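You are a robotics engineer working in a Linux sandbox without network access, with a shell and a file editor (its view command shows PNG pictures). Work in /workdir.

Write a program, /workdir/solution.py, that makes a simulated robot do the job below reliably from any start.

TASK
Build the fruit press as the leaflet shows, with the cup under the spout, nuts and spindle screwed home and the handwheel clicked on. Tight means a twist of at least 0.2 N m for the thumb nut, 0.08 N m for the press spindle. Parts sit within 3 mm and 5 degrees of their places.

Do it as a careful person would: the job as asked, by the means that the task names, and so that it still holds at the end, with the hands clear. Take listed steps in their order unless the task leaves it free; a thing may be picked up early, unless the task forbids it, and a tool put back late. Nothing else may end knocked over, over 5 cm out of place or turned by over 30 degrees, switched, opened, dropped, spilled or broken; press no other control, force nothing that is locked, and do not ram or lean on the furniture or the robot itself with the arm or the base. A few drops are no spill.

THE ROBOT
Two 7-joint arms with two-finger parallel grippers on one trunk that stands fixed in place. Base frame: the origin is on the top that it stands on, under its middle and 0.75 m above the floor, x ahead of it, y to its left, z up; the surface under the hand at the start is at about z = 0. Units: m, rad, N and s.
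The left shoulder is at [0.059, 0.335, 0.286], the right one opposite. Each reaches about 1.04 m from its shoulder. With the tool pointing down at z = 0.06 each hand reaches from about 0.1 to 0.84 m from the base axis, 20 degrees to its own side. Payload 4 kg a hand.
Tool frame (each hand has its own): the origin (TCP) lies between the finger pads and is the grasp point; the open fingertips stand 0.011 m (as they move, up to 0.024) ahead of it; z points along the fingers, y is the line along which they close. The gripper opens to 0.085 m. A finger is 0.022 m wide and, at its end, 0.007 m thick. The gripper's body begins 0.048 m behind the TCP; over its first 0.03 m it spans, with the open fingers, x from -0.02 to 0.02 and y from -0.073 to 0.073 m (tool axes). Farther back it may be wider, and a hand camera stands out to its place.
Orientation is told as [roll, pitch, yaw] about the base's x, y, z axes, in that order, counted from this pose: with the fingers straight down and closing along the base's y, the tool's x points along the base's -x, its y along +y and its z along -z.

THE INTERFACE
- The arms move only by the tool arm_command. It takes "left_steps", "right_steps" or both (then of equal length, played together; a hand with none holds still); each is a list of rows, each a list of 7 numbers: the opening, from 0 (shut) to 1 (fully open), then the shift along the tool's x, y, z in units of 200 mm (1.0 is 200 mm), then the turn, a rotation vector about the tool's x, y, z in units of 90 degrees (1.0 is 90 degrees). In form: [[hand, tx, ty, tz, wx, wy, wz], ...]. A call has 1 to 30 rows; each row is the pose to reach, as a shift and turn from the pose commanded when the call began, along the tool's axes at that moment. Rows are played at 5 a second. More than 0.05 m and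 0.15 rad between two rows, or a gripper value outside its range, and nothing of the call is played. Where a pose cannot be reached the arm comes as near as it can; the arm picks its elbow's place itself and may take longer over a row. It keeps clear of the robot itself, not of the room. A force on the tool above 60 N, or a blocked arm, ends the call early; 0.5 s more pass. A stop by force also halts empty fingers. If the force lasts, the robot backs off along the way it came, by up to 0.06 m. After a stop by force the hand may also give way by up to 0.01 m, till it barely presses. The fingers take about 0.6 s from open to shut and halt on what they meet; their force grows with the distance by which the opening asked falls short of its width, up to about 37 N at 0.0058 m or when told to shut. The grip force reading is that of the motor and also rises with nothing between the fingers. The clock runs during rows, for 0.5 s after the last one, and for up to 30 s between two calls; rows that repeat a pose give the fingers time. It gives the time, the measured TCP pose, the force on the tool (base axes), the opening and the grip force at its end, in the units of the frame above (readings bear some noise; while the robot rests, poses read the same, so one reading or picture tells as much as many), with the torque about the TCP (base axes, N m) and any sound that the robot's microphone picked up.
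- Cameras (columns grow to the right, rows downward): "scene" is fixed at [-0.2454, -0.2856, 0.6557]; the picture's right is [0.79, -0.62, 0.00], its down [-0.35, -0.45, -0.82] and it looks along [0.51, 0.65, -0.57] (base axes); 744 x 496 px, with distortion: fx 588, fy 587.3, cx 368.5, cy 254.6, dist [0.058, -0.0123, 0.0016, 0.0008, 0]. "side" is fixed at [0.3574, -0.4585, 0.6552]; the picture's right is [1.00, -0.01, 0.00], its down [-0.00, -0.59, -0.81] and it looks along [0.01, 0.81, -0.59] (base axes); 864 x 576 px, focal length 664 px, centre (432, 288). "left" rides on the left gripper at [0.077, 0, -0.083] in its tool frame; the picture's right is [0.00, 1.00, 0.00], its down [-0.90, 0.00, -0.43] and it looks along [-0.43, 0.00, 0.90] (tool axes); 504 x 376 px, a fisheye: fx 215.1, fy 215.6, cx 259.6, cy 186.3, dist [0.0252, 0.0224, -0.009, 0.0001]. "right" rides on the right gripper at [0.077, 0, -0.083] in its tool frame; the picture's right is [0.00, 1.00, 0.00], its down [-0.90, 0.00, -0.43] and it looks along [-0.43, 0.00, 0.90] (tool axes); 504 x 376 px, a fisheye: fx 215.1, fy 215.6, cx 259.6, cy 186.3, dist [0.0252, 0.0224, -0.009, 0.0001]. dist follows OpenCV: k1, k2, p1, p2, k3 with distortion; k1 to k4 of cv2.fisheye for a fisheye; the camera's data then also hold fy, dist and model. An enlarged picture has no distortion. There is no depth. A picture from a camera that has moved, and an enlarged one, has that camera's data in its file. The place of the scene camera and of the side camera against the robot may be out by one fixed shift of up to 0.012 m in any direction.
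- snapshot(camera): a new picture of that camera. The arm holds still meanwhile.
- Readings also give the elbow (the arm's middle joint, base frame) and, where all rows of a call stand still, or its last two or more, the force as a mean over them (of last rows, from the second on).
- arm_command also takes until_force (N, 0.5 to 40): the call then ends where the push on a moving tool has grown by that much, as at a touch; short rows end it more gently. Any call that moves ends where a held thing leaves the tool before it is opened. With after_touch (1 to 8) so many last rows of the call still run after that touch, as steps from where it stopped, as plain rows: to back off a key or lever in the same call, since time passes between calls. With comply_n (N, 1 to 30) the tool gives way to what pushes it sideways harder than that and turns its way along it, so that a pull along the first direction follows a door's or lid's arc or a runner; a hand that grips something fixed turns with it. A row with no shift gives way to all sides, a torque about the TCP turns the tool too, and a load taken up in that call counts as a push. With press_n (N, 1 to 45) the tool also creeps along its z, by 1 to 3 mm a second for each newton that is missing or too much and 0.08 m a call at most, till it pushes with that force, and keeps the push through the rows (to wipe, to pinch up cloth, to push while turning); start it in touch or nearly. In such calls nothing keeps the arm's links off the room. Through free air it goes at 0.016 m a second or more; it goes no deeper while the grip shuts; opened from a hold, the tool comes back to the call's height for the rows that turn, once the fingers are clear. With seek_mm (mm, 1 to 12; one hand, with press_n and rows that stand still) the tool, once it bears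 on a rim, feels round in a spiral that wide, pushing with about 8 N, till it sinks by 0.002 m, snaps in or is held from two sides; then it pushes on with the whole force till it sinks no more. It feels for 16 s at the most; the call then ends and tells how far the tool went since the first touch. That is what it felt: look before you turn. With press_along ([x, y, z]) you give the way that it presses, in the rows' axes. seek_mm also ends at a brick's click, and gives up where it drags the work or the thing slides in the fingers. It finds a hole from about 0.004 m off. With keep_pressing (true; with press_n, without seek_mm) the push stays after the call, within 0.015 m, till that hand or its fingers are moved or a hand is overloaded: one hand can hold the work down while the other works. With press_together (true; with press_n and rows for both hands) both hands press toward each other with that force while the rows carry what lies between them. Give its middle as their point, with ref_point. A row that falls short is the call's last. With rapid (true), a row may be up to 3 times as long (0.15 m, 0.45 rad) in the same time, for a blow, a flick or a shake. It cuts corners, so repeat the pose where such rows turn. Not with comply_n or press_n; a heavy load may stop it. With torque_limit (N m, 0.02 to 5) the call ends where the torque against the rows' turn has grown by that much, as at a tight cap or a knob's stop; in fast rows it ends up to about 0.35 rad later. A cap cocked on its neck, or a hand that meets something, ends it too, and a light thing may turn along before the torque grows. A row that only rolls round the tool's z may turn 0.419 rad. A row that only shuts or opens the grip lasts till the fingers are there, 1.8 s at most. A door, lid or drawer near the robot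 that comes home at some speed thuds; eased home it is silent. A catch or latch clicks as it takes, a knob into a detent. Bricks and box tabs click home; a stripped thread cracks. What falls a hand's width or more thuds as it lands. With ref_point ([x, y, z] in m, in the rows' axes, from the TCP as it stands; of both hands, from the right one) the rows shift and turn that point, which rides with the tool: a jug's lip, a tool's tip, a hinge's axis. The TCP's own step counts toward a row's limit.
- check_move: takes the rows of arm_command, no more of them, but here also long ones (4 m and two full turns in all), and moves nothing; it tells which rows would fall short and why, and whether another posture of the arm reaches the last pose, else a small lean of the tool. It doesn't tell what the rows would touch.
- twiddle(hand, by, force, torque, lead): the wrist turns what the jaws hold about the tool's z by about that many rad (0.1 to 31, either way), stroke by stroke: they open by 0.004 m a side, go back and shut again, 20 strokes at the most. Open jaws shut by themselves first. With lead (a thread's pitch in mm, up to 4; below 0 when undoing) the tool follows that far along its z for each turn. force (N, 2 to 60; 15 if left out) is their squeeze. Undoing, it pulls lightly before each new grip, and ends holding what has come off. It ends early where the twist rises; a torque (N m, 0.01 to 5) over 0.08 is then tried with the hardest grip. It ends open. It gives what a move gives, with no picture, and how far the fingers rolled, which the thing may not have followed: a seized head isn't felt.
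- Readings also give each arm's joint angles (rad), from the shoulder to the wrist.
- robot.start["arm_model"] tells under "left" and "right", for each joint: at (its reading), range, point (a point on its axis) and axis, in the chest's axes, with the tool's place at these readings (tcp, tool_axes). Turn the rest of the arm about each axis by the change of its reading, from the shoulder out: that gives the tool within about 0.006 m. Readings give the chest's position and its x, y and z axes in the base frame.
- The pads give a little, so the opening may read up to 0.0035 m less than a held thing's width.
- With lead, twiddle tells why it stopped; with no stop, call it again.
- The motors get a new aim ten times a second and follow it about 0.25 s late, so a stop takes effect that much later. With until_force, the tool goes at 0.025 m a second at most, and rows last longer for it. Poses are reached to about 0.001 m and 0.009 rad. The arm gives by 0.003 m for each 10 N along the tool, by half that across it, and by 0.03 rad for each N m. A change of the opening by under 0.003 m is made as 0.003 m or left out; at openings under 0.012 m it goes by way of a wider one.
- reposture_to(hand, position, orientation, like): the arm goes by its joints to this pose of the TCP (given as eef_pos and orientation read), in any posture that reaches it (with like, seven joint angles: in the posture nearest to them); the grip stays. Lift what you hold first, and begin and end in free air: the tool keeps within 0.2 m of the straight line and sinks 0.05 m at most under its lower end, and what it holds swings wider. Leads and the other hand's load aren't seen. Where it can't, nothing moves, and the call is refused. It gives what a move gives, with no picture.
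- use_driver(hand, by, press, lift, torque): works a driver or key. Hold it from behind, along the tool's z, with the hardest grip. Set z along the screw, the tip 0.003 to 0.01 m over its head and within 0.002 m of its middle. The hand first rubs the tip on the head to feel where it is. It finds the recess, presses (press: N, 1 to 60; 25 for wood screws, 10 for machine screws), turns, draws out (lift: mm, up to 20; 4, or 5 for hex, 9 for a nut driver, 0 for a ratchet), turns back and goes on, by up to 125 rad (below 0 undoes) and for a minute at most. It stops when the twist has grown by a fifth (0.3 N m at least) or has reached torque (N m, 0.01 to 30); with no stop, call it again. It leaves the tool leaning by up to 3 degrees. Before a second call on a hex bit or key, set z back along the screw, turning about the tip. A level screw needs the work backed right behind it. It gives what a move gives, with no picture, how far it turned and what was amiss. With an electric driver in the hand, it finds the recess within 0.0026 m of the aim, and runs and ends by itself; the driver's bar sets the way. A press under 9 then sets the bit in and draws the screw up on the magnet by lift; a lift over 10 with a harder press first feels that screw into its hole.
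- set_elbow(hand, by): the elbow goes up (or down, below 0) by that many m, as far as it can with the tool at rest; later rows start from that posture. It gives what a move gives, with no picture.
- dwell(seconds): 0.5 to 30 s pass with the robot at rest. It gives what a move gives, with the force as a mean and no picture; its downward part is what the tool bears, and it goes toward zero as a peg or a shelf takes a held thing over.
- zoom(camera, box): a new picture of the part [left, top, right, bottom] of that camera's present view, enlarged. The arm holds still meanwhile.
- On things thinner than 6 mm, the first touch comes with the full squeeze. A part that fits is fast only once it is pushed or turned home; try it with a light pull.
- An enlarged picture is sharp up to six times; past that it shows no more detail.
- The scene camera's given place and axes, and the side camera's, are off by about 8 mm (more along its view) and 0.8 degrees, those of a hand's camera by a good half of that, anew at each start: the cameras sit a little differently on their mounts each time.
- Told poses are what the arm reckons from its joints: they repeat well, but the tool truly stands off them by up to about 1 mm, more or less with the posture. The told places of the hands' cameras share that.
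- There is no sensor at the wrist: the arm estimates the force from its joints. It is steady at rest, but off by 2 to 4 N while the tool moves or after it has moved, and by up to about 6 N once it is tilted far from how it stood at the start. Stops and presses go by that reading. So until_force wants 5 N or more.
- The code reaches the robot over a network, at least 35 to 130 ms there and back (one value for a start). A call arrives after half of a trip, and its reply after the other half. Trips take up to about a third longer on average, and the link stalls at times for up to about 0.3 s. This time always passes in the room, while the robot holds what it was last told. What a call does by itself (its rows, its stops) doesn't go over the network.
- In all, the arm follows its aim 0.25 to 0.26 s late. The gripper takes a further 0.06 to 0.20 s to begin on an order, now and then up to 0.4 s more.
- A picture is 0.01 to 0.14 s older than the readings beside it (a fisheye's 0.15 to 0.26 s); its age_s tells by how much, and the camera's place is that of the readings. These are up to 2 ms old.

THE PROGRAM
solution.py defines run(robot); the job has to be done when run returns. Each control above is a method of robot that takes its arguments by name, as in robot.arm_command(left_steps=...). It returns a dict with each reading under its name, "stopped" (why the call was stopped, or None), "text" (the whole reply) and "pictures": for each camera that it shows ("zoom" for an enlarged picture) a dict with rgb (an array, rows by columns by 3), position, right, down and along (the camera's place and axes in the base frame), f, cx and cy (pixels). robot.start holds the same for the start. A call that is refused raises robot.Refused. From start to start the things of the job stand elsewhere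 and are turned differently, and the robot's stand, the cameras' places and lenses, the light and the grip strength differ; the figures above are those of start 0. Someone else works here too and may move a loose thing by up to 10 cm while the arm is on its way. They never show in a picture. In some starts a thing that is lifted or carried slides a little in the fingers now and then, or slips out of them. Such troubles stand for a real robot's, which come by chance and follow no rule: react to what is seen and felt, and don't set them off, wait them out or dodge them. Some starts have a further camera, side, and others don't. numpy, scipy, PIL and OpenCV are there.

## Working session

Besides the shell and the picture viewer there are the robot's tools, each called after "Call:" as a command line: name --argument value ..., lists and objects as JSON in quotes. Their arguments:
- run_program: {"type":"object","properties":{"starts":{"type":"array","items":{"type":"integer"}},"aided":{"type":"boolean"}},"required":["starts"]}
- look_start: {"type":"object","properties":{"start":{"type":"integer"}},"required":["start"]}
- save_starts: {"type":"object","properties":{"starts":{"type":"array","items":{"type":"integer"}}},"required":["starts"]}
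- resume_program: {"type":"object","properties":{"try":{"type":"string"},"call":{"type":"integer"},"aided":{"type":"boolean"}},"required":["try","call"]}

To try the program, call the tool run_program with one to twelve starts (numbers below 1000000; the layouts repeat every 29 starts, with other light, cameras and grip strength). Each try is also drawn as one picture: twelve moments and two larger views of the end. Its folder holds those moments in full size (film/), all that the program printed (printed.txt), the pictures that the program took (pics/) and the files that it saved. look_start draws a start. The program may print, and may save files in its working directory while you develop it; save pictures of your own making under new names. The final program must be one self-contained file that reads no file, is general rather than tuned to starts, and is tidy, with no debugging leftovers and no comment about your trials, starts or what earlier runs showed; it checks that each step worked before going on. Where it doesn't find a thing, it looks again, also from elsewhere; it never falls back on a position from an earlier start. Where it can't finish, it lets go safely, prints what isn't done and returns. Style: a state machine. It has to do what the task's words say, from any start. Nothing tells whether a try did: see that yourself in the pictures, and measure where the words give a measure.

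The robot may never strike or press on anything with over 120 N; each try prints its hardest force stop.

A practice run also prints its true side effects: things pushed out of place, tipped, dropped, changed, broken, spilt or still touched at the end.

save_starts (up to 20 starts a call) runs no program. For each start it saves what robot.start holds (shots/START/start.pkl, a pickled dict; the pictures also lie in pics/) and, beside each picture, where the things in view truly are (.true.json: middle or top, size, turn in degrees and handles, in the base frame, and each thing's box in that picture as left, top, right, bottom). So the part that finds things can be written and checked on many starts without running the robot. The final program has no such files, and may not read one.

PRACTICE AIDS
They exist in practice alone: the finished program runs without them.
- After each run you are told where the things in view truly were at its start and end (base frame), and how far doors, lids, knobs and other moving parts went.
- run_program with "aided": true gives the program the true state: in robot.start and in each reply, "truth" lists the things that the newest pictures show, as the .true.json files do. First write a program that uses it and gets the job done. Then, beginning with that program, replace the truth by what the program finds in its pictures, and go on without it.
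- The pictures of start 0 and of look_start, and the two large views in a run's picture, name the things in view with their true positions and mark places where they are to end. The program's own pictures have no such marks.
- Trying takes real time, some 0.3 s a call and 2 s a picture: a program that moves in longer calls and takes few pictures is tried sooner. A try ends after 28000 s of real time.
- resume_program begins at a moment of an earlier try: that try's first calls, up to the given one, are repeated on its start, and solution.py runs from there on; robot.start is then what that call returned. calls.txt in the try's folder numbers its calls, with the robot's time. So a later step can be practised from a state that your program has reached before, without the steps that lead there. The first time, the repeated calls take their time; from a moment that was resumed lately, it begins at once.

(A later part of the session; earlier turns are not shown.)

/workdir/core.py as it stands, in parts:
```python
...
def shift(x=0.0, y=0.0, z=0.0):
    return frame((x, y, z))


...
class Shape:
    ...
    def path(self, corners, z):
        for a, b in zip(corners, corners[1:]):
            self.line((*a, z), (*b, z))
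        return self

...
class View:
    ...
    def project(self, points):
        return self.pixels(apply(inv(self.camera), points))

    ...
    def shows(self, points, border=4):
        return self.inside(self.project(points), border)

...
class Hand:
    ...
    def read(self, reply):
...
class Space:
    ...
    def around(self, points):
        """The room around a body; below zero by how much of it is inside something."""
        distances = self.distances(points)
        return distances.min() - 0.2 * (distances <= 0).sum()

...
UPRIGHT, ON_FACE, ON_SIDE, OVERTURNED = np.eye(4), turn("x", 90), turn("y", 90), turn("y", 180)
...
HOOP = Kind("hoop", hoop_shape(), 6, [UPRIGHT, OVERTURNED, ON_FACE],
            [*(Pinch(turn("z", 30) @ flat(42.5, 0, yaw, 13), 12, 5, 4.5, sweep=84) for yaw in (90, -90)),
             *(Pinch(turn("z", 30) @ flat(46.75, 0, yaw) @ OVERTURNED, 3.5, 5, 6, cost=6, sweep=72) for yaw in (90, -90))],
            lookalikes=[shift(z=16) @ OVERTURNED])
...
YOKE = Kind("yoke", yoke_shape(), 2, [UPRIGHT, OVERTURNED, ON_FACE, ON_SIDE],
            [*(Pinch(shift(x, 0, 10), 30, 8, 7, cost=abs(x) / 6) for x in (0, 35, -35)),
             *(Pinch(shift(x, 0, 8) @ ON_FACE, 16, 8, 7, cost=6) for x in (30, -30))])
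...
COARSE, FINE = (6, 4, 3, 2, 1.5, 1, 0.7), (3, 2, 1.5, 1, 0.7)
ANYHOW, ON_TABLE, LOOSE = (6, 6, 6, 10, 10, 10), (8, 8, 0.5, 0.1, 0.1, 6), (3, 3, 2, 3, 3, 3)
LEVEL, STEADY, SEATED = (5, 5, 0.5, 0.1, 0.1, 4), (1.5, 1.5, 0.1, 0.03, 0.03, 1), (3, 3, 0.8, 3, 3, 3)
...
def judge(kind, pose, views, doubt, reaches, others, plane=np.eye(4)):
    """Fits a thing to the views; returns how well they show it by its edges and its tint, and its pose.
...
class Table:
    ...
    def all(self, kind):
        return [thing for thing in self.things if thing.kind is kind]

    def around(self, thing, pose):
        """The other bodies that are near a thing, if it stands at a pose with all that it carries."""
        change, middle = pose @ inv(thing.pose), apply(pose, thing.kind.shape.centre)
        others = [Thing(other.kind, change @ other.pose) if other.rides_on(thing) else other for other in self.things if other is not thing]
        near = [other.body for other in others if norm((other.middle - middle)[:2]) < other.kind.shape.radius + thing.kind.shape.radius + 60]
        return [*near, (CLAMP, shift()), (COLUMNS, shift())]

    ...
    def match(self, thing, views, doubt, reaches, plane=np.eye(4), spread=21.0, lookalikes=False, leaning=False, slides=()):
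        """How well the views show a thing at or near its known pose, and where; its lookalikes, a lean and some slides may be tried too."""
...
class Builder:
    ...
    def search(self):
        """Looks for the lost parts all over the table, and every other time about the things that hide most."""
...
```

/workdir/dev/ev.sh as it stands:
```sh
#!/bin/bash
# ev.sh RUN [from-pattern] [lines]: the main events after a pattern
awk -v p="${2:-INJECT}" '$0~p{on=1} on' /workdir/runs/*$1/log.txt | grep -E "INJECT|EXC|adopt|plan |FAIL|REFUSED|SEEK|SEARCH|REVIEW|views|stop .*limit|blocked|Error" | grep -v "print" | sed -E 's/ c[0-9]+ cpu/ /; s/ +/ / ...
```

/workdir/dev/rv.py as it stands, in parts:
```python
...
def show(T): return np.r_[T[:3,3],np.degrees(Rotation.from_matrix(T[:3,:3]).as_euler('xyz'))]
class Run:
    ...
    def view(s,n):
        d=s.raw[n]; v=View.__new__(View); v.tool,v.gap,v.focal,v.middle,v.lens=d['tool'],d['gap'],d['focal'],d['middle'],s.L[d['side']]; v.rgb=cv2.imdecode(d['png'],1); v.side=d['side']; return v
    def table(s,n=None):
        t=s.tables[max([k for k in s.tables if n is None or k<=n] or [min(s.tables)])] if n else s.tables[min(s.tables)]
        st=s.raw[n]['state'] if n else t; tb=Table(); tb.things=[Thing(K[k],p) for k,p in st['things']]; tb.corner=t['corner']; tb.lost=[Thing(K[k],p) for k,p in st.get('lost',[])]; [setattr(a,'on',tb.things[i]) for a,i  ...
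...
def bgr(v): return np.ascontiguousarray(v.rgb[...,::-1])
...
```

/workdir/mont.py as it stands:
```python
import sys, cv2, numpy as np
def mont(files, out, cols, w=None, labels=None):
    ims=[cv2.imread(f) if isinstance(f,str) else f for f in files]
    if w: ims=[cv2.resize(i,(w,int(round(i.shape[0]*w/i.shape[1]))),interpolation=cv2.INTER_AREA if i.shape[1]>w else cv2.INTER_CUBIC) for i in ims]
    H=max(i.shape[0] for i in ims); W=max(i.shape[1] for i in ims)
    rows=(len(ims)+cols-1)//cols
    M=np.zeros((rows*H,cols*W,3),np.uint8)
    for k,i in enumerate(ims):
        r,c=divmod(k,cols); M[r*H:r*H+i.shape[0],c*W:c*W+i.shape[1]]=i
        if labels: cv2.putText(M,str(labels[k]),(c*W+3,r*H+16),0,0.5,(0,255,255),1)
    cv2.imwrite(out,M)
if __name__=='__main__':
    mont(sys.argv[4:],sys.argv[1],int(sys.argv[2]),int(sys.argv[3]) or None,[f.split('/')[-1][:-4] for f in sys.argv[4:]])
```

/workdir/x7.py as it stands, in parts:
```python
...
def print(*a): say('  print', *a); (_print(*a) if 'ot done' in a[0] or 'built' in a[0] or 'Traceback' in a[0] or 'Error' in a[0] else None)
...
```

View /workdir/tmp/m.png

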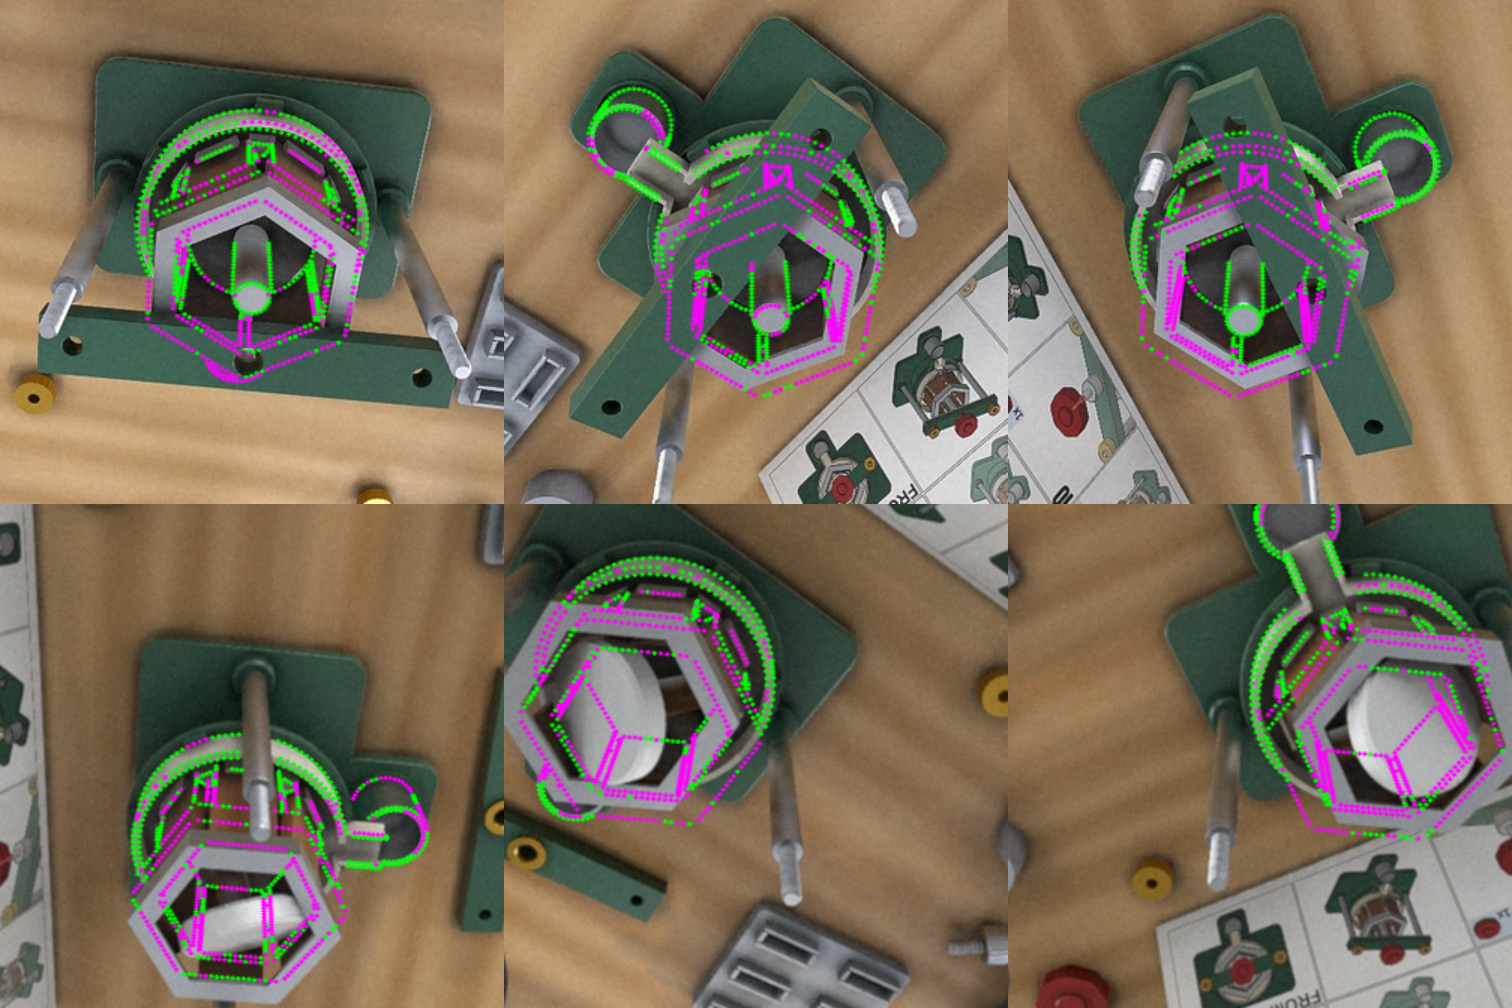

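```bash
cd /workdir; grep -n -E "yoke" runs/048_start91/log.txt | sed -E 's/ +/ /g' | cut -c1-200 | head -60
```

```text
12:[138 c78 cpu56] adopt True yoke 0.94 [231.7 13.1 -0.1 0. -0. 88.5] next ['0.58', '0.53']
172:[649 c393 cpu109] v114 many yoke OK 0.83 d [-0.1 -0.3 -1.7 0.3 0.1 0. ] -> [232. 13. -1.7 0.3 0.1 88.5]
203:[767 c454 cpu119] v127 many yoke OK 0.90 d [-0.1 -0.9 -2. -0.3 0. -0. ] -> [232.6 13. -2.1 -0.3 0. 88.5]
224:[831 c494 cpu123] plan yoke yoke left cost 0.5 w 30 lean 0 0 [231.7 13.1 -0.1 0. -0. 88.5] [422.2 17.4 166. -0. 0. 97.1]
225:[831 c494 cpu123] APPROACH yoke left 
226:[836 c498 cpu124] v136 measure yoke OK 0.91 d [-0.7 -1.2 -0.1 -0. 0. -0. ] -> [232.9 12.4 -0.2 0. -0. 88.5]
227:[836 c498 cpu124] GRIP yoke left 
228:[845 c504 cpu124] v137 measure yoke OK 0.89 d [-0.2 0.1 -0.2 -0. 0. -0.1] -> [232.8 12.2 -0.3 0. 0. 88.4]
229:[858 c512 cpu124] CARRY yoke left 
230:[858 c513 cpu124] v138 held yoke OK 1.00 d [ 0.9 -0.1 -0.2 0. -0.5 0.1] -> [233.3 13. 34. 0.1 -0.5 88.6]
231:[863 c515 cpu125] INJECT yoke 0.94 [410.4 13.7 235.5 0.1 0.1 96.5]
234:[866 c517 cpu125] RECOVER yoke left 
235:[868 c518 cpu125] CHOOSE yoke left 
236:[868 c518 cpu125] REVIEW yoke left [410.5 14.2 90. ]
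243:[894 c526 cpu170] adopt True yoke 0.86 [ 386.7 7. 154.8 -169.1 -0.2 96.9] next ['0.72', '0.71']
244:[894 c526 cpu170] CHOOSE yoke left 
245:[894 c526 cpu195] plan yoke yoke right cost 44.3 w 30 lean 37 54 RELAY [ 386.7 7. 154.8 -169.1 -0.2 96.9] [204.4 177.2 99. 0. -90. 0. ]
246:[894 c526 cpu195] APPROACH yoke left 
247:[935 c530 cpu196] v142 measure yoke OK 0.88 d [-0.6 -0.4 0.2 -0. 0. 0.2] -> [ 386.3 6.3 154.6 -169.1 -0.2 96.7]
248:[935 c530 cpu196] GRIP yoke right 
249:[942 c536 cpu196] v143 measure yoke OK 0.92 d [-0.3 -0. -0. 0. -0. -0. ] -> [ 386.3 6. 154.6 -169. -0.2 96.7]
250:[951 c541 cpu196] CARRY yoke right 
251:[951 c542 cpu196] v144 held yoke OK 0.86 d [ 0.1 -0.3 0.2 0.2 0.3 -0.2] -> [ 385.6 5.9 189.3 -168.7 -0.4 96.9]
252:[961 c546 cpu197] PUT_DOWN yoke right 
253:[961 c547 cpu197] v145 held yoke FAIL 0.32 (0.32 0.32 of 11) d [ 0.3 -0.2 0.5 -0.1 0.5 -0.3] -> [203.8 177.2 124. -6.6 -89.8 6.5]
255:[965 c549 cpu197] CHECK yoke right 
256:[970 c553 cpu197] v146 measure yoke FAIL 0.20 (0.20 0.19 of 3) d [-0.2 0.3 -0.4 0.2 0. 0. ] -> [204.8 177.5 98.8 -13.5 -90. 13.7]
257:[970 c553 cpu197] EXC Setback the yoke is not where it seemed to be
258:[970 c553 cpu197] print check: the yoke is not where it seemed to be
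259:[970 c553 cpu197] RECOVER yoke right 
260:[973 c554 cpu197] CHOOSE yoke right 
261:[973 c554 cpu197] REVIEW yoke right [194.4 177.2 25. ]
263:[1006 c567 cpu201] v149 many yoke FAIL 0.54 (0.54 0.54 of 10) d [-0.2 0.1 -0.9 0.7 0. 0.1] -> [205.3 177.3 98.8 -78.1 -89.9 78.8]
264:[1006 c567 cpu220] adopt True yoke 0.58 [348.2 78.1 103.4 60.7 -61.9 60.9] next ['0.57', '0.55']
265:[1006 c567 cpu220] CHOOSE yoke left 
266:[1006 c567 cpu224] plan yoke yoke right cost 28.4 w 16 lean 14 30 RELAY [348.2 78.1 103.4 60.7 -61.9 60.9] [363.1 279.8 99. 135. -90. 0. ]
267:[1006 c567 cpu224] APPROACH yoke left 
268:[1044 c574 cpu226] v150 measure yoke OK 0.72 (0.54 0.72 of 6) d [ -2. 2. 4.1 -14.2 -6.6 -3.7] -> [348.4 73.1 103.3 60.7 -61.9 44.9]
269:[1044 c574 cpu226] CHOOSE yoke right 
270:[1044 c574 cpu247] plan yoke yoke right cost 35.3 w 16 lean 14 30 RELAY [ 348.4 73.1 103.3 -60.7 61.9 -135.1] [333.2 277.3 99. 45. 90. 0. ]
271:[1044 c574 cpu247] APPROACH yoke right 
272:[1068 c576 cpu248] v151 measure yoke FAIL 0.50 (0.50 0.46 of 6) d [-1.8 3. -1.6 -1.3 -0.6 0.3] -> [ 351.1 75.8 103.3 -60.7 61.9 -133.6]
273:[1068 c576 cpu248] EXC Setback the yoke is not where it seemed to be
274:[1068 c576 cpu248] print approach: the yoke is not where it seemed to be
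275:[1068 c576 cpu248] RECOVER yoke right 
276:[1070 c577 cpu248] CHOOSE yoke right 
277:[1070 c577 cpu248] REVIEW yoke right [351.5 63.9 90. ]
290:[1096 c585 cpu257] v154 many yoke FAIL 0.27 (0.27 0.33 of 4) d [-1. 4.7 0.1 3.4 -1.5 1. ] -> [ 352.9 74.3 102.3 -54. 61.9 -131.3]
291:[1096 c585 cpu277] adopt True yoke 0.77 [205. 177.3 98.8 150.8 90. -30.1] next ['0.63', '0.25']
292:[1096 c585 cpu277] CHOOSE yoke right 
386:[1406 c738 cpu301] plan yoke yoke right cost 12.3 w 30 lean 54 36 [ 189.4 177.8 99. -5.1 -89.9 -177.2] [422.2 17.4 166. 0. -0. -82.9]
387:[1406 c738 cpu301] APPROACH yoke left 
388:[1420 c744 cpu302] v188 measure yoke OK 0.76 (0.76 0.82 of 6) d [-0.1 0. -1.1 1.3 0. 0. ] -> [ 188.3 177.8 98.9 -14.3 -89.9 -166.7]
389:[1420 c744 cpu302] GRIP yoke right 
390:[1427 c750 cpu302] v189 measure yoke OK 0.69 (0.69 0.76 of 6) d [ 0.1 0.1 -0.5 -0.3 0. -0. ] -> [ 187.8 177.7 99. -6.7 -89.9 -174.6]
391:[1437 c755 cpu302] CARRY yoke right 
392:[1437 c756 cpu302] v190 held yoke OK 0.85 d [-0.6 -0.1 -0.4 0.1 0.3 -0.2] -> [187.5 178. 133.1 0.7 -89.5 178. ]
393:[1448 c759 cpu303] SEAT yoke right 
395:[1448 c761 cpu303] v192 held yoke OK 0.89 d [-0.4 -0. -0.1 0. 0.4 -0.1] -> [422.8 17.3 238.6 -0.1 0.2 -82.7]
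397:[1457 c768 cpu303] v194 held yoke OK 0.87 d [-0.6 -0.1 -0.2 0. 0.3 -0.1] -> [420.1 18.2 208.4 -0.1 0.2 -83.2]
```

```bash
cd /workdir; dev/ev.sh 048_start79 "INJECT" 70 170
```

```text
[669 139] INJECT plunger 0.68 [ 354 269 242 -0 0 -158]
[672 139] EXC Slipped injected
[672 139] REVIEW plunger left [353 268 25 ]
[693 140] views [135, 136, 137]
[693 144] adopt True plunger 0.88 [ 489 250 34 -180 69 -76] next ['0.34', '0.26']
[693 155] plan plunger plunger left cost 54 w 18 lean 3 3 RELAY [ 489 250 34 -180 -69 103] [203 568 36 180 -69 135 ]
[741 156] INJECT plunger 0.66 [ 332 521 296 -179 -69 124 ]
[744 156] EXC Slipped injected
[746 156] REVIEW plunger left [312 550 25 ]
[769 158] views [141, 142, 143]
[769 185] adopt True plunger 0.78 [ 241 641 34 -180 69 131] next ['0.30', '0.11']
[769 194] plan plunger plunger left cost 46 w 18 lean 3 3 RELAY [241 641 34 180 -69 -48] [137 714 36 180 -69 0 ]
[848 206] plan plunger plunger left cost 34 w 18 lean 63 48 [ 139 722 36 -180 69 175] [375 397 75 0 0 165]
[920 209] plan yoke yoke left cost 13 w 30 lean 24 24 [ 181 397 -0 0 0 -106] [375 397 166 0 0 -89]
[938 210] v158 measure yoke FAIL 0.13 -> [ 180 399 -0 0 0 -109]
[938 210] EXC Setback the yoke is not where it seemed to be
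[940 210] REVIEW yoke left [180 397 25 ]
[962 212] views [159, 160, 161]
[962 213] v161 many yoke FAIL 0.11 (0.11 0.15 of 4) -> [ 177 397 -1 1 2 -105]
[962 217] adopt True yoke 0.86 [142 313 -2 0 0 73 ] next ['0.58', '0.36']
[962 221] plan yoke yoke left cost 26 w 30 lean 48 48 [142 313 -2 0 0 73 ] [375 397 166 0 0 -89]
[1046 224] SEEK
[1050 225] plan thumb_nut_1 nut left cost 1 w 27 lean 0 0 [255 79 0 0 0 -90 ] [ 376 313 190 0 0 -180 ]
[1083 226] INJECT nut 0.30 [ 317 133 127 -0 0 -116]
[1086 226] EXC Slipped injected
[1088 226] REVIEW thumb nut 1 left [317 133 25 ]
[1112 227] views [176, 177, 178]
[1112 234] adopt False nut 0.20 [ 367 337 79 -7 73 -179] next ['0.16', '0.16']
[1112 234] SEARCH thumb nut 1 left 
[1159 248] adopt False nut 0.47 [ 260 -434 13 -179 90 47] next ['0.45', '0.39']
[1159 248] SEARCH thumb nut 1 right 
[1159 248] REVIEW thumb nut 1 right [346 396 90 ]
[1199 249] views [221, 222, 223]
[1199 261] adopt False nut 0.02 [316 422 91 0 74 -23] next ['0.02', '0.02']
[1199 261] REVIEW thumb nut 1 left [312 198 25 ]
[1248 263] views [224, 225, 226]
[1248 270] adopt False nut 0.05 [305 387 72 -5 30 90] next ['-0.02', '-0.04']
[1248 270] SEARCH thumb nut 1 left 
[1293 283] adopt False nut 0.48 [ 317 -452 13 0 90 -39] next ['0.43', '0.40']
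[1293 283] SEARCH thumb nut 1 right 
[1293 283] REVIEW thumb nut 1 right [346 396 90 ]
[1329 284] views [269, 270, 271]
[1329 298] adopt False nut 0.07 [ 271 237 17 -0 60 -163 ] next ['0.00', '-0.10']
[1329 298] REVIEW thumb nut 1 left [312 198 25 ]
[1363 299] views [272, 273, 274]
[1363 307] adopt False nut 0.21 [ 329 380 76 175 -67 -160] next ['0.19', '0.16']
[1363 308] plan thumb_nut_1 nut left cost 4 w 27 lean 0 0 [ 276 644 0 0 0 -120 ] [ 376 313 190 0 0 -180 ]
[1617 313] EXC Setback no hand can take the nut to its place
[1619 313] REVIEW thumb nut 2 left [373 314 90 ]
[1641 314] views [301, 302, 303]
[1641 323] adopt False nut -0.13 [ 321 135 126 -0 -0 -116] next ['-0.15', '-0.20']
[1641 323] EXC Setback no hand can take the nut to its place
[1641 323] REVIEW thumb nut 2 left [279 331 90 ]
[1676 324] views [304, 305, 306]
[1676 334] adopt False nut -0.16 [ 381 317 184 -15 47 -179] next ['-0.21', '-0.24']
[1676 334] EXC Setback no hand can take the nut to its place
[1676 334] REVIEW thumb nut 2 left [203 273 25 ]
[1715 335] views [307, 308, 309]
[1715 339] adopt False nut 0.00 [ 317 133 127 -0 0 -116] next ['-0.07', '-0.07']
[1715 339] EXC Setback no hand can take the nut to its place
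[1715 339] REVIEW thumb nut 2 left [193 178 25 ]
[1743 340] views [310, 311, 312]
[1743 345] adopt False nut 0.06 [256 232 21 3 57 22 ] next ['-0.06', '-0.09']
[1743 345] EXC Setback no hand can take the nut to its place
[1743 345] REVIEW thumb nut 2 left [256 106 25 ]
[1775 346] views [313, 314, 315]
[1775 352] adopt False nut 0.11 [ 265 -95 34 -77 87 -162] next ['0.10', '0.09']
[1775 352] EXC Setback no hand can take the nut to its place
[1775 352] REVIEW thumb nut 2 left [351 103 25 ]
[1806 354] views [316, 317, 318]
```

```bash
cd /workdir; export OMP_NUM_THREADS=1 OPENCV_FOR_THREADS_NUM=1; cat > tmp/t2.py <<'E'
import sys; sys.path.insert(0,'/workdir/dev')
from rv import *
R=Run('048_start79'); tb=R.table(176); P=np.array([314,53,8.]); ims=[];lab=[]
for t in tb.things: print(t.kind.name, show(t.pose).round(), t.on and t.on.kind.name)
for n in list(range(176,221)):
    v=R.view(n)
    if v.shows(P):
        im=bgr(v); u=v.project(P); cv2.circle(im,tuple(int(a) for a in u),25,(0,0,255),1); ims.append(im); lab.append(str(n))
print(lab)
mont(ims[:9],'tmp/m.png',3,None,lab[:9])
E
python3 tmp/t2.py
```

```text
stand [ 376.  397.    0.   -0.   -0. -180.] None
leaflet [ 535. -280.    0.    0.    0.    0.] None
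leaflet [522. 428.   0.   0.   0.   0.] None
pan [ 376.  397.   60.   -0.    0. -180.] stand
rack [312. 195.   0.  -0.   0. 100.] None
stave [410. 417.  64.  -0.  -0. 120.] pan
stave [342. 378.  64.   0.   0. -60.] pan
stave [ 342.  417.   64.   -0.    0. -120.] pan
stave [376. 358.  64.   0.  -0.   0.] pan
stave [ 376.  437.   64.   -0.    0. -180.] pan
stave [410. 378.  64.   0.  -0.  60.] pan
hoop [376. 397. 121.  -0.   0. 180.] pan
holder [426. 135.  -0.   0.   0.   8.] None
cup [ 280.  397.   14.   -0.   -0. -180.] stand
handwheel [536. 147.   0.   0.  -0.   7.] None
nut [277. 644.  -0.   0.   0.  -0.] None
spindle [507.  23.  14. 177.  90. -54.] None
plunger [376. 397.  76.  -0.   0. 180.] hoop
yoke [376. 397. 166.  -0.   0. -90.] stand
['176', '177', '178', '182', '189', '190', '196', '201', '203', '204', '205', '210', '215']
```

View /workdir/tmp/m.png

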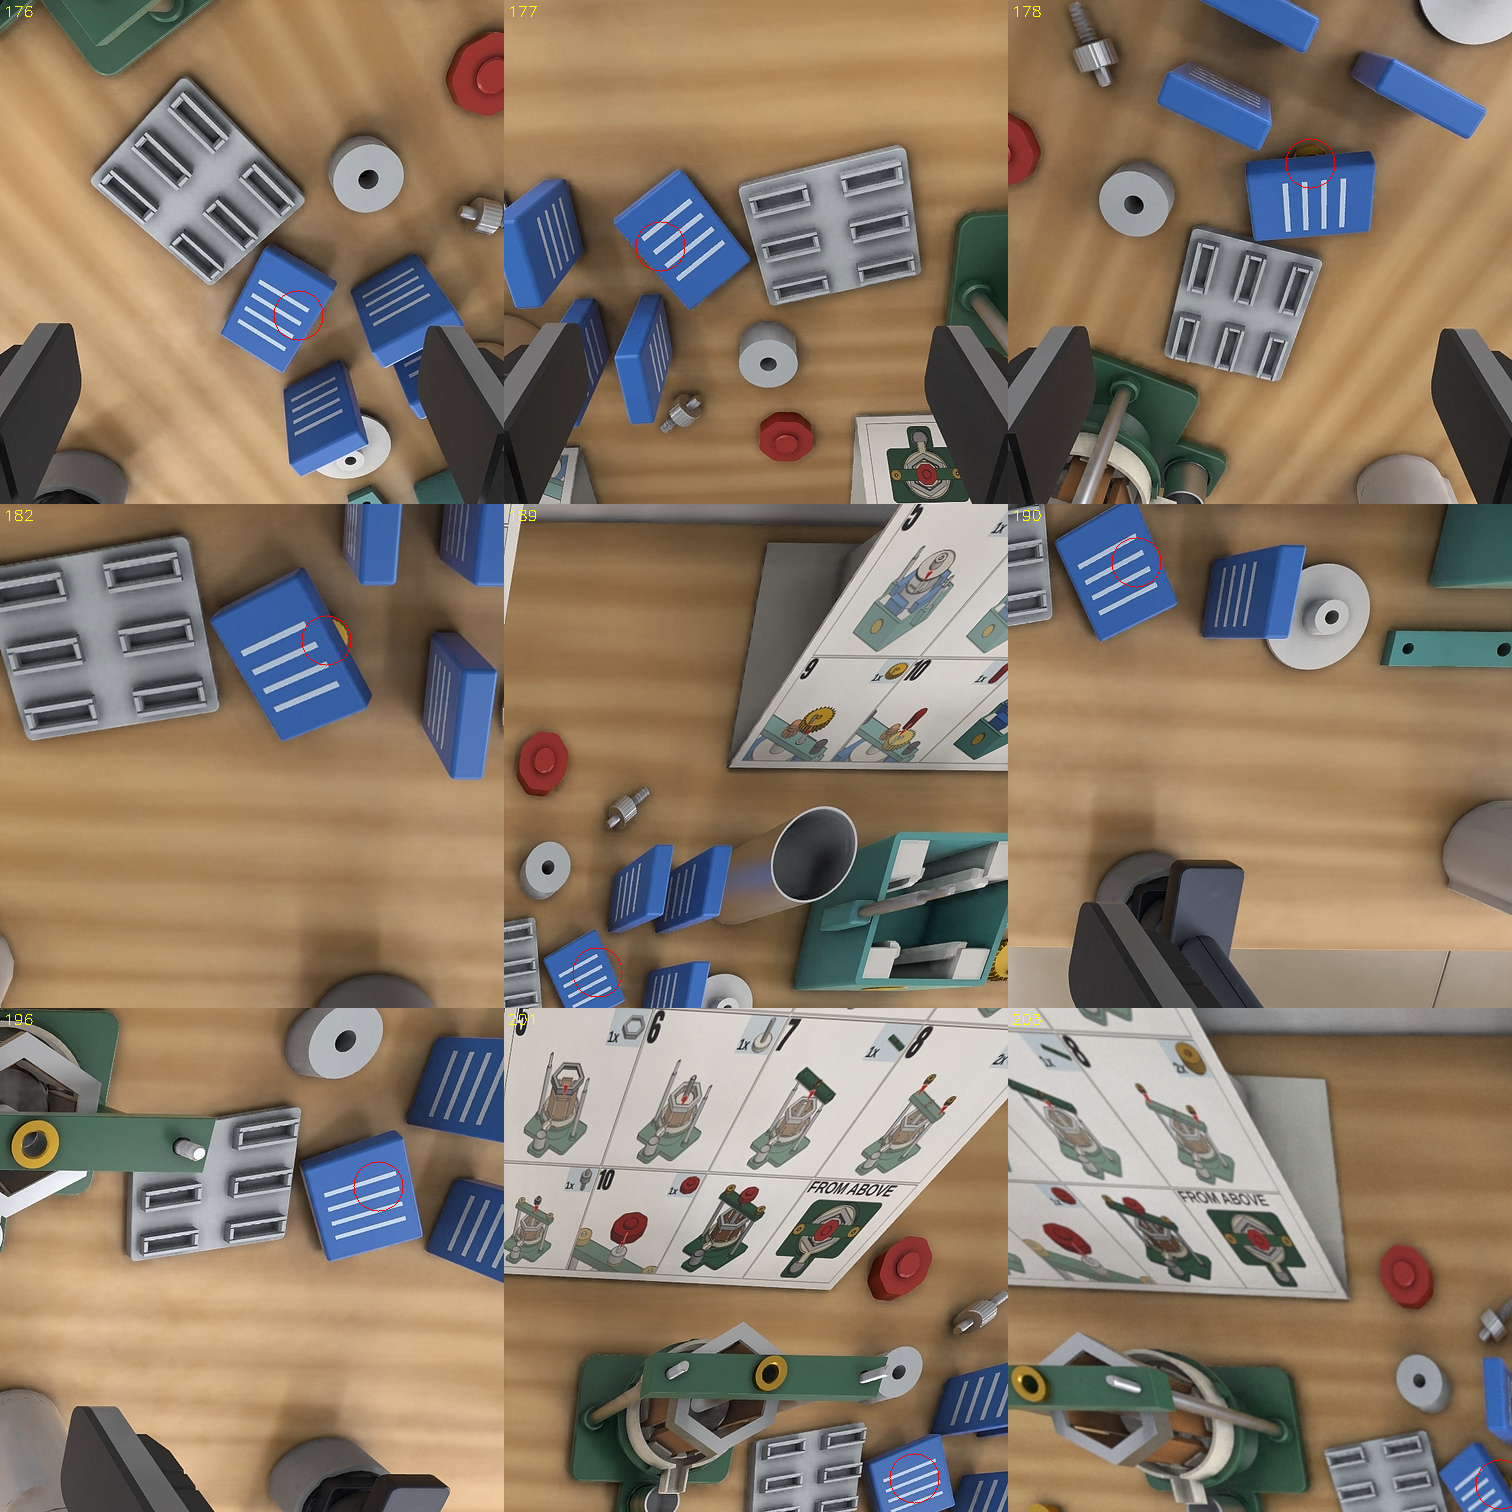

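```bash
cd /workdir; sed -n '276,392p' runs/048_start91/log.txt | grep -E "yoke|plan|EXC|adopt|views" | sed -E 's/ +/ /g' | cut -c1-190 | head -60
```

```text
[1070 c577 cpu248] CHOOSE yoke right 
[1070 c577 cpu248] REVIEW yoke right [351.5 63.9 90. ]
[1096 c585 cpu250] views [152, 153, 154]
[1096 c585 cpu257] v154 many yoke FAIL 0.27 (0.27 0.33 of 4) d [-1. 4.7 0.1 3.4 -1.5 1. ] -> [ 352.9 74.3 102.3 -54. 61.9 -131.3]
[1096 c585 cpu277] adopt True yoke 0.77 [205. 177.3 98.8 150.8 90. -30.1] next ['0.63', '0.25']
[1096 c585 cpu277] CHOOSE yoke right 
[1096 c585 cpu279] plan stave_5 hoop right cost 8.2 w 12 lean 0 0 RELAY [413.7 11.4 120.2 0.3 0.1 -52.4] [413.7 236.4 0. 0. 0. -60. ]
[1172 c613 cpu283] plan stave_5 plunger left cost 0.1 w 18 lean 0 0 RELAY [423. 17.5 76.6 -0.1 0.1 127.4] [183. 47.5 0. 0. 0. 120. ]
[1213 c637 cpu285] EXC Slipped injected
[1246 c647 cpu286] views [163, 164, 165]
[1246 c647 cpu288] adopt True plunger 0.93 [185.7 25.3 -1.6 -0. 0. -0. ] next ['0.11', '-0.12']
[1246 c647 cpu288] plan stave_5 stave left cost 3.8 w 8 lean 3 0 [388.6 -7. 64.7 -2.1 2.4 128.6] [390.5 -6.2 64. 0. 0. 127.4]
[1311 c677 cpu291] views [169, 170, 171]
[1311 c677 cpu295] plan hoop hoop right cost 10.2 w 12 lean 0 0 [414.3 236.8 -0.1 -0. -0. 120.2] [421.9 17.8 121. 0. 0. 127.4]
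[1356 c707 cpu298] plan plunger plunger left cost 0.2 w 18 lean 0 0 [185.7 25.3 -1.6 0. 0. 105. ] [420.9 16.5 76. 0. 0. 142.7]
[1406 c738 cpu301] plan yoke yoke right cost 12.3 w 30 lean 54 36 [ 189.4 177.8 99. -5.1 -89.9 -177.2] [422.2 17.4 166. 0. -0. -82.9]
[1406 c738 cpu301] APPROACH yoke left 
[1420 c744 cpu302] v188 measure yoke OK 0.76 (0.76 0.82 of 6) d [-0.1 0. -1.1 1.3 0. 0. ] -> [ 188.3 177.8 98.9 -14.3 -89.9 -166.7]
[1420 c744 cpu302] GRIP yoke right 
[1427 c750 cpu302] v189 measure yoke OK 0.69 (0.69 0.76 of 6) d [ 0.1 0.1 -0.5 -0.3 0. -0. ] -> [ 187.8 177.7 99. -6.7 -89.9 -174.6]
[1437 c755 cpu302] CARRY yoke right 
[1437 c756 cpu302] v190 held yoke OK 0.85 d [-0.6 -0.1 -0.4 0.1 0.3 -0.2] -> [187.5 178. 133.1 0.7 -89.5 178. ]
```

```bash
cd /workdir; export OMP_NUM_THREADS=1 OPENCV_FOR_THREADS_NUM=1; cat > tmp/t3.py <<'E'
import sys,re; sys.path.insert(0,'/workdir/dev')
from rv import *
from multiprocessing import Pool
flip=shift(z=16)@OVERTURNED
def job(d):
    out=[]; L=open(d+'/log.txt').read().splitlines(); R=None
    for i,l in enumerate(L):
        if 'APPROACH' in l and i+1<len(L):
            m=re.search(r'v(\d+) measure yoke',L[i+1])
            if m:
                R=R or Run(d); n=int(m[1]); tb=R.table(n); y=tb.all(YOKE)[0]; v=R.view(n)
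                a=tb.match(y,[v],LEVEL,COARSE)
                b=judge(YOKE,a[1]@flip,[v],LEVEL,COARSE,tb.around(y,a[1]))
                out.append(f'{d[-12:]} v{n} up {a[1][2,2]:.1f} merit {a[0]:.2f} flipped {b[0]:.2f}')
    return out
if __name__=='__main__':
    ds=[d for d in sorted(glob.glob('/workdir/runs/0[34]*')) if os.path.exists(d+'/views.pkl')][-40:]
    with Pool(2) as p:
        for o in p.imap(job,ds):
            for s in o: print(s,flush=True)
E
timeout 400 python3 tmp/t3.py
```

```text
/044_start76 v144 up 1.0 merit 0.94 flipped 0.87
/044_start78 v131 up 1.0 merit 0.95 flipped 0.90
/044_start78 v137 up 1.0 merit 0.99 flipped 0.93
/044_start79 v140 up 1.0 merit 0.89 flipped 0.87
/044_start79 v146 up 1.0 merit 0.93 flipped 0.85
/044_start80 v131 up 1.0 merit 0.97 flipped 0.91
/044_start81 v132 up 1.0 merit 0.94 flipped 0.89
/044_start81 v138 up 1.0 merit 0.99 flipped 0.94
/044_start82 v153 up 1.0 merit 0.92 flipped 0.85
/044_start82 v159 up 1.0 merit 0.98 flipped 0.94
/044_start83 v133 up 1.0 merit 0.96 flipped 0.91
/044_start83 v139 up 1.0 merit 0.95 flipped 0.90
/044_start84 v131 up 1.0 merit 0.97 flipped 0.94
/044_start85 v133 up 1.0 merit 0.91 flipped 0.90
/044_start86 v131 up 1.0 merit 0.98 flipped 0.90
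047_start103 v140 up 1.0 merit 0.99 flipped 0.92
/047_start24 v132 up 1.0 merit 0.91 flipped 0.84
/047_start49 v150 up 1.0 merit 0.97 flipped 0.91
/047_start49 v156 up 1.0 merit 0.96 flipped 0.89
/047_start71 v180 up 1.0 merit 0.76 flipped 0.69
/047_start79 v145 up 1.0 merit 0.88 flipped 0.86
/047_start80 v137 up 1.0 merit 0.97 flipped 0.92
/047_start80 v143 up 1.0 merit 0.98 flipped 0.94
/047_start80 v176 up 1.0 merit 0.96 flipped 0.90
/047_start82 v144 up 1.0 merit 0.94 flipped 0.87
/047_start91 v131 up 1.0 merit 0.90 flipped 0.81
/047_start93 v131 up 1.0 merit 0.95 flipped 0.90
/047_start93 v137 up -1.0 merit 0.65 flipped 0.56
/047_start93 v142 up -1.0 merit 0.76 flipped 0.59
/047_start93 v150 up -1.0 merit 0.88 flipped 0.71
/047_start93 v155 up -1.0 merit 0.62 flipped 0.53
/047_start93 v160 up -1.0 merit 0.76 flipped 0.66
/047_start93 v165 up 1.0 merit 0.73 flipped 0.89
/047_start93 v179 up 1.0 merit 0.69 flipped 0.90
/047_start93 v194 up 1.0 merit 0.68 flipped 0.82
/047_start93 v200 up 1.0 merit 0.98 flipped 0.93
/047_start97 v136 up 1.0 merit 0.97 flipped 0.89
048_start103 v132 up 1.0 merit 0.98 flipped 0.92
/048_start24 v139 up 1.0 merit 0.93 flipped 0.85
/048_start49 v133 up 1.0 merit 0.94 flipped 0.88
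/048_start71 v149 up 1.0 merit 0.76 flipped 0.68
/048_start71 v155 up -1.0 merit 0.81 flipped 0.64
/048_start71 v163 up 0.0 merit 0.82 flipped 0.87
/048_start76 v139 up 1.0 merit 0.95 flipped 0.87
/048_start76 v145 up -0.1 merit 1.00 flipped 0.69
/048_start76 v150 up -0.0 merit 0.99 flipped 0.99
/048_start76 v177 up -1.0 merit 0.90 flipped 0.73
/048_start76 v182 up -1.0 merit 0.93 flipped 0.70
/048_start76 v190 up 0.0 merit 1.00 flipped 1.00
/048_start79 v157 up 1.0 merit 0.87 flipped 0.82
/048_start79 v162 up 1.0 merit 0.90 flipped 0.84
/048_start82 v138 up 1.0 merit 0.93 flipped 0.84
/048_start84 v137 up 1.0 merit 0.96 flipped 0.94
/048_start91 v136 up 1.0 merit 0.91 flipped 0.85
/048_start91 v142 up -1.0 merit 0.89 flipped 0.75
/048_start91 v150 up 0.2 merit 0.73 flipped 0.58
/048_start91 v151 up 0.2 merit 0.51 flipped 0.45
/048_start91 v188 up 0.0 merit 0.84 flipped 0.94
/048_start93 v137 up 1.0 merit 0.94 flipped 0.90
/048_start93 v143 up 1.0 merit 1.00 flipped 0.94
/048_start97 v137 up 1.0 merit 0.97 flipped 0.91
```

```bash
cd /workdir; export OMP_NUM_THREADS=1 OPENCV_FOR_THREADS_NUM=1; sed -n '256,312p' runs/048_start93/log.txt | grep -v many | sed -E 's/ +/ /g' | cut -c1-190; cat > tmp/t4.py <<'E'
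import sys,re; sys.path.insert(0,'/workdir/dev')
from rv import *
for r,ns in (('048_start93',(146,147,148)),('048_start80',(127,128,129))):
    R=Run(r); tb=R.table(ns[0]); V=[R.view(n) for n in ns]; h=tb.all(HOOP)[0]
    for sp in (4,12,16):
        m=tb.match(h,V,LOOSE,COARSE,spread=sp,leaning=True); print(r,sp,round(m[0],2),show(m[1]),show(h.pose))
E
python3 tmp/t4.py
```

```text
[888 c533 cpu172] v145 held yoke OK 0.99 d [-0.3 -0.1 -0.2 0. 0.2 0.1] -> [371.8 33.5 170.2 -0.1 0.3 -88.7]
[891 c535 cpu172] INJECT yoke 0.67 [391.5 30.6 232.2 -0.3 -0. -88.1]
[894 c537 cpu172] EXC Slipped injected
[894 c537 cpu172] print carry: injected
[894 c537 cpu172] RECOVER yoke right 
[896 c538 cpu172] CHOOSE yoke right 
[896 c538 cpu172] REVIEW yoke right [392. 30.8 90. ]
[922 c546 cpu174] views [146, 147, 148]
[922 c546 cpu216] adopt True yoke 0.90 [365.7 27.7 154.1 170.3 -0.1 -87.9] next ['0.77', '0.77']
[922 c546 cpu243] adopt True hoop 0.68 [451.9 36.9 189. 49.1 -56.7 123.3] next ['0.61', '0.58']
[922 c546 cpu266] adopt False stave 0.13 [413.5 -11.5 56.5 4.7 -6.4 -0.8] next ['0.03', '0.03']
[922 c546 cpu288] adopt False stave 0.13 [413.5 -11.5 56.5 4.7 -6.4 -0.8] next ['0.03', '0.03']
[922 c546 cpu311] adopt False stave 0.14 [434.9 12.3 61.9 1.3 -1.6 62.7] next ['0.13', '0.12']
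[922 c546 cpu335] adopt False stave 0.13 [413.5 -11.5 56.5 4.7 -6.4 -0.8] next ['0.03', '0.03']
[922 c546 cpu355] adopt False stave 0.18 [429.7 50.3 61.3 3.5 -1. 120.2] next ['0.13', '0.12']
[922 c546 cpu376] adopt False stave 0.20 [399.9 72.1 62.3 -0.4 1.4 179.6] next ['0.13', '0.12']
[922 c546 cpu376] CHOOSE yoke right 
[922 c546 cpu376] SEARCH yoke right 
[922 c546 cpu376] print looking for the stave, the stave, the stave, the stave, the stave, the stave
[990 c588 cpu387] adopt False stave 0.20 [ 464. -860.3 0.1 -0. -0. 24.3] next ['0.12', '0.11']
[990 c588 cpu392] adopt False stave 0.20 [ 464. -860.3 0.1 -0. -0. 24.3] next ['0.12', '0.11']
[990 c588 cpu397] adopt False stave 0.20 [ 464. -860.3 0.1 -0. -0. 24.3] next ['0.12', '0.11']
[990 c588 cpu402] adopt False stave 0.20 [ 464. -860.3 0.1 -0. -0. 24.3] next ['0.12', '0.11']
[990 c588 cpu407] adopt False stave 0.20 [ 464. -860.3 0.1 -0. -0. 24.3] next ['0.12', '0.11']
[990 c588 cpu413] adopt False stave 0.20 [ 464. -860.3 0.1 -0. -0. 24.3] next ['0.12', '0.11']
[990 c588 cpu413] CHOOSE yoke right 
[990 c588 cpu413] SEARCH yoke right 
[990 c588 cpu413] print looking for the stave, the stave, the stave, the stave, the stave, the stave
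[990 c588 cpu413] CHOOSE yoke right 
[990 c588 cpu413] REVIEW yoke right [371.1 28.3 90. ]
[1047 c597 cpu414] views [179, 180, 181]
[1047 c597 cpu443] adopt False stave 0.16 [388.2 56.4 158.7 55. -70.2 36.6] next ['0.13', '0.13']
[1047 c597 cpu464] adopt False stave 0.16 [388.2 56.4 158.7 55. -70.2 36.6] next ['0.13', '0.13']
[1047 c597 cpu484] adopt False stave 0.16 [388.2 56.4 158.7 55. -70.2 36.6] next ['0.13', '0.13']
[1047 c597 cpu504] adopt False stave 0.16 [388.2 56.4 158.7 55. -70.2 36.6] next ['0.13', '0.13']
[1047 c597 cpu521] adopt False stave 0.16 [388.2 56.4 158.7 55. -70.2 36.6] next ['0.13', '0.13']
[1047 c597 cpu537] adopt False stave 0.25 [ 397.7 73.2 65.7 -3.1 -0.8 -178.5] next ['0.16', '0.15']
[1047 c597 cpu558] adopt False hoop 0.51 [397.3 2.5 203.2 153.2 71.6 152.6] next ['0.47', '0.44']
[1047 c597 cpu558] CHOOSE yoke right 
[1047 c597 cpu558] REVIEW yoke right [ 314.2 -204.2 25. ]
048_start93 4 0.42 [ 398.67   28.85  120.12    0.16    1.55 -178.61] [ 399.8    30.8   120.93    0.      0.   -177.52]
048_start93 12 0.7 [ 391.69   28.71  120.05   -0.02    0.12 -178.62] [ 399.8    30.8   120.93    0.      0.   -177.52]
048_start93 16 0.7 [ 391.7    28.71  120.05   -0.02    0.12 -178.61] [ 399.8    30.8   120.93    0.      0.   -177.52]
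048_start80 4 0.44 [405.91  21.07 118.02   7.68   4.6  179.4 ] [404.76  22.08 121.04   0.01   0.   178.15]
048_start80 12 0.93 [405.99  35.92 123.63  -0.49   0.66 178.29] [404.76  22.08 121.04   0.01   0.   178.15]
048_start80 16 0.93 [405.98  35.92 123.63  -0.49   0.64 178.27] [404.76  22.08 121.04   0.01   0.   178.15]
```

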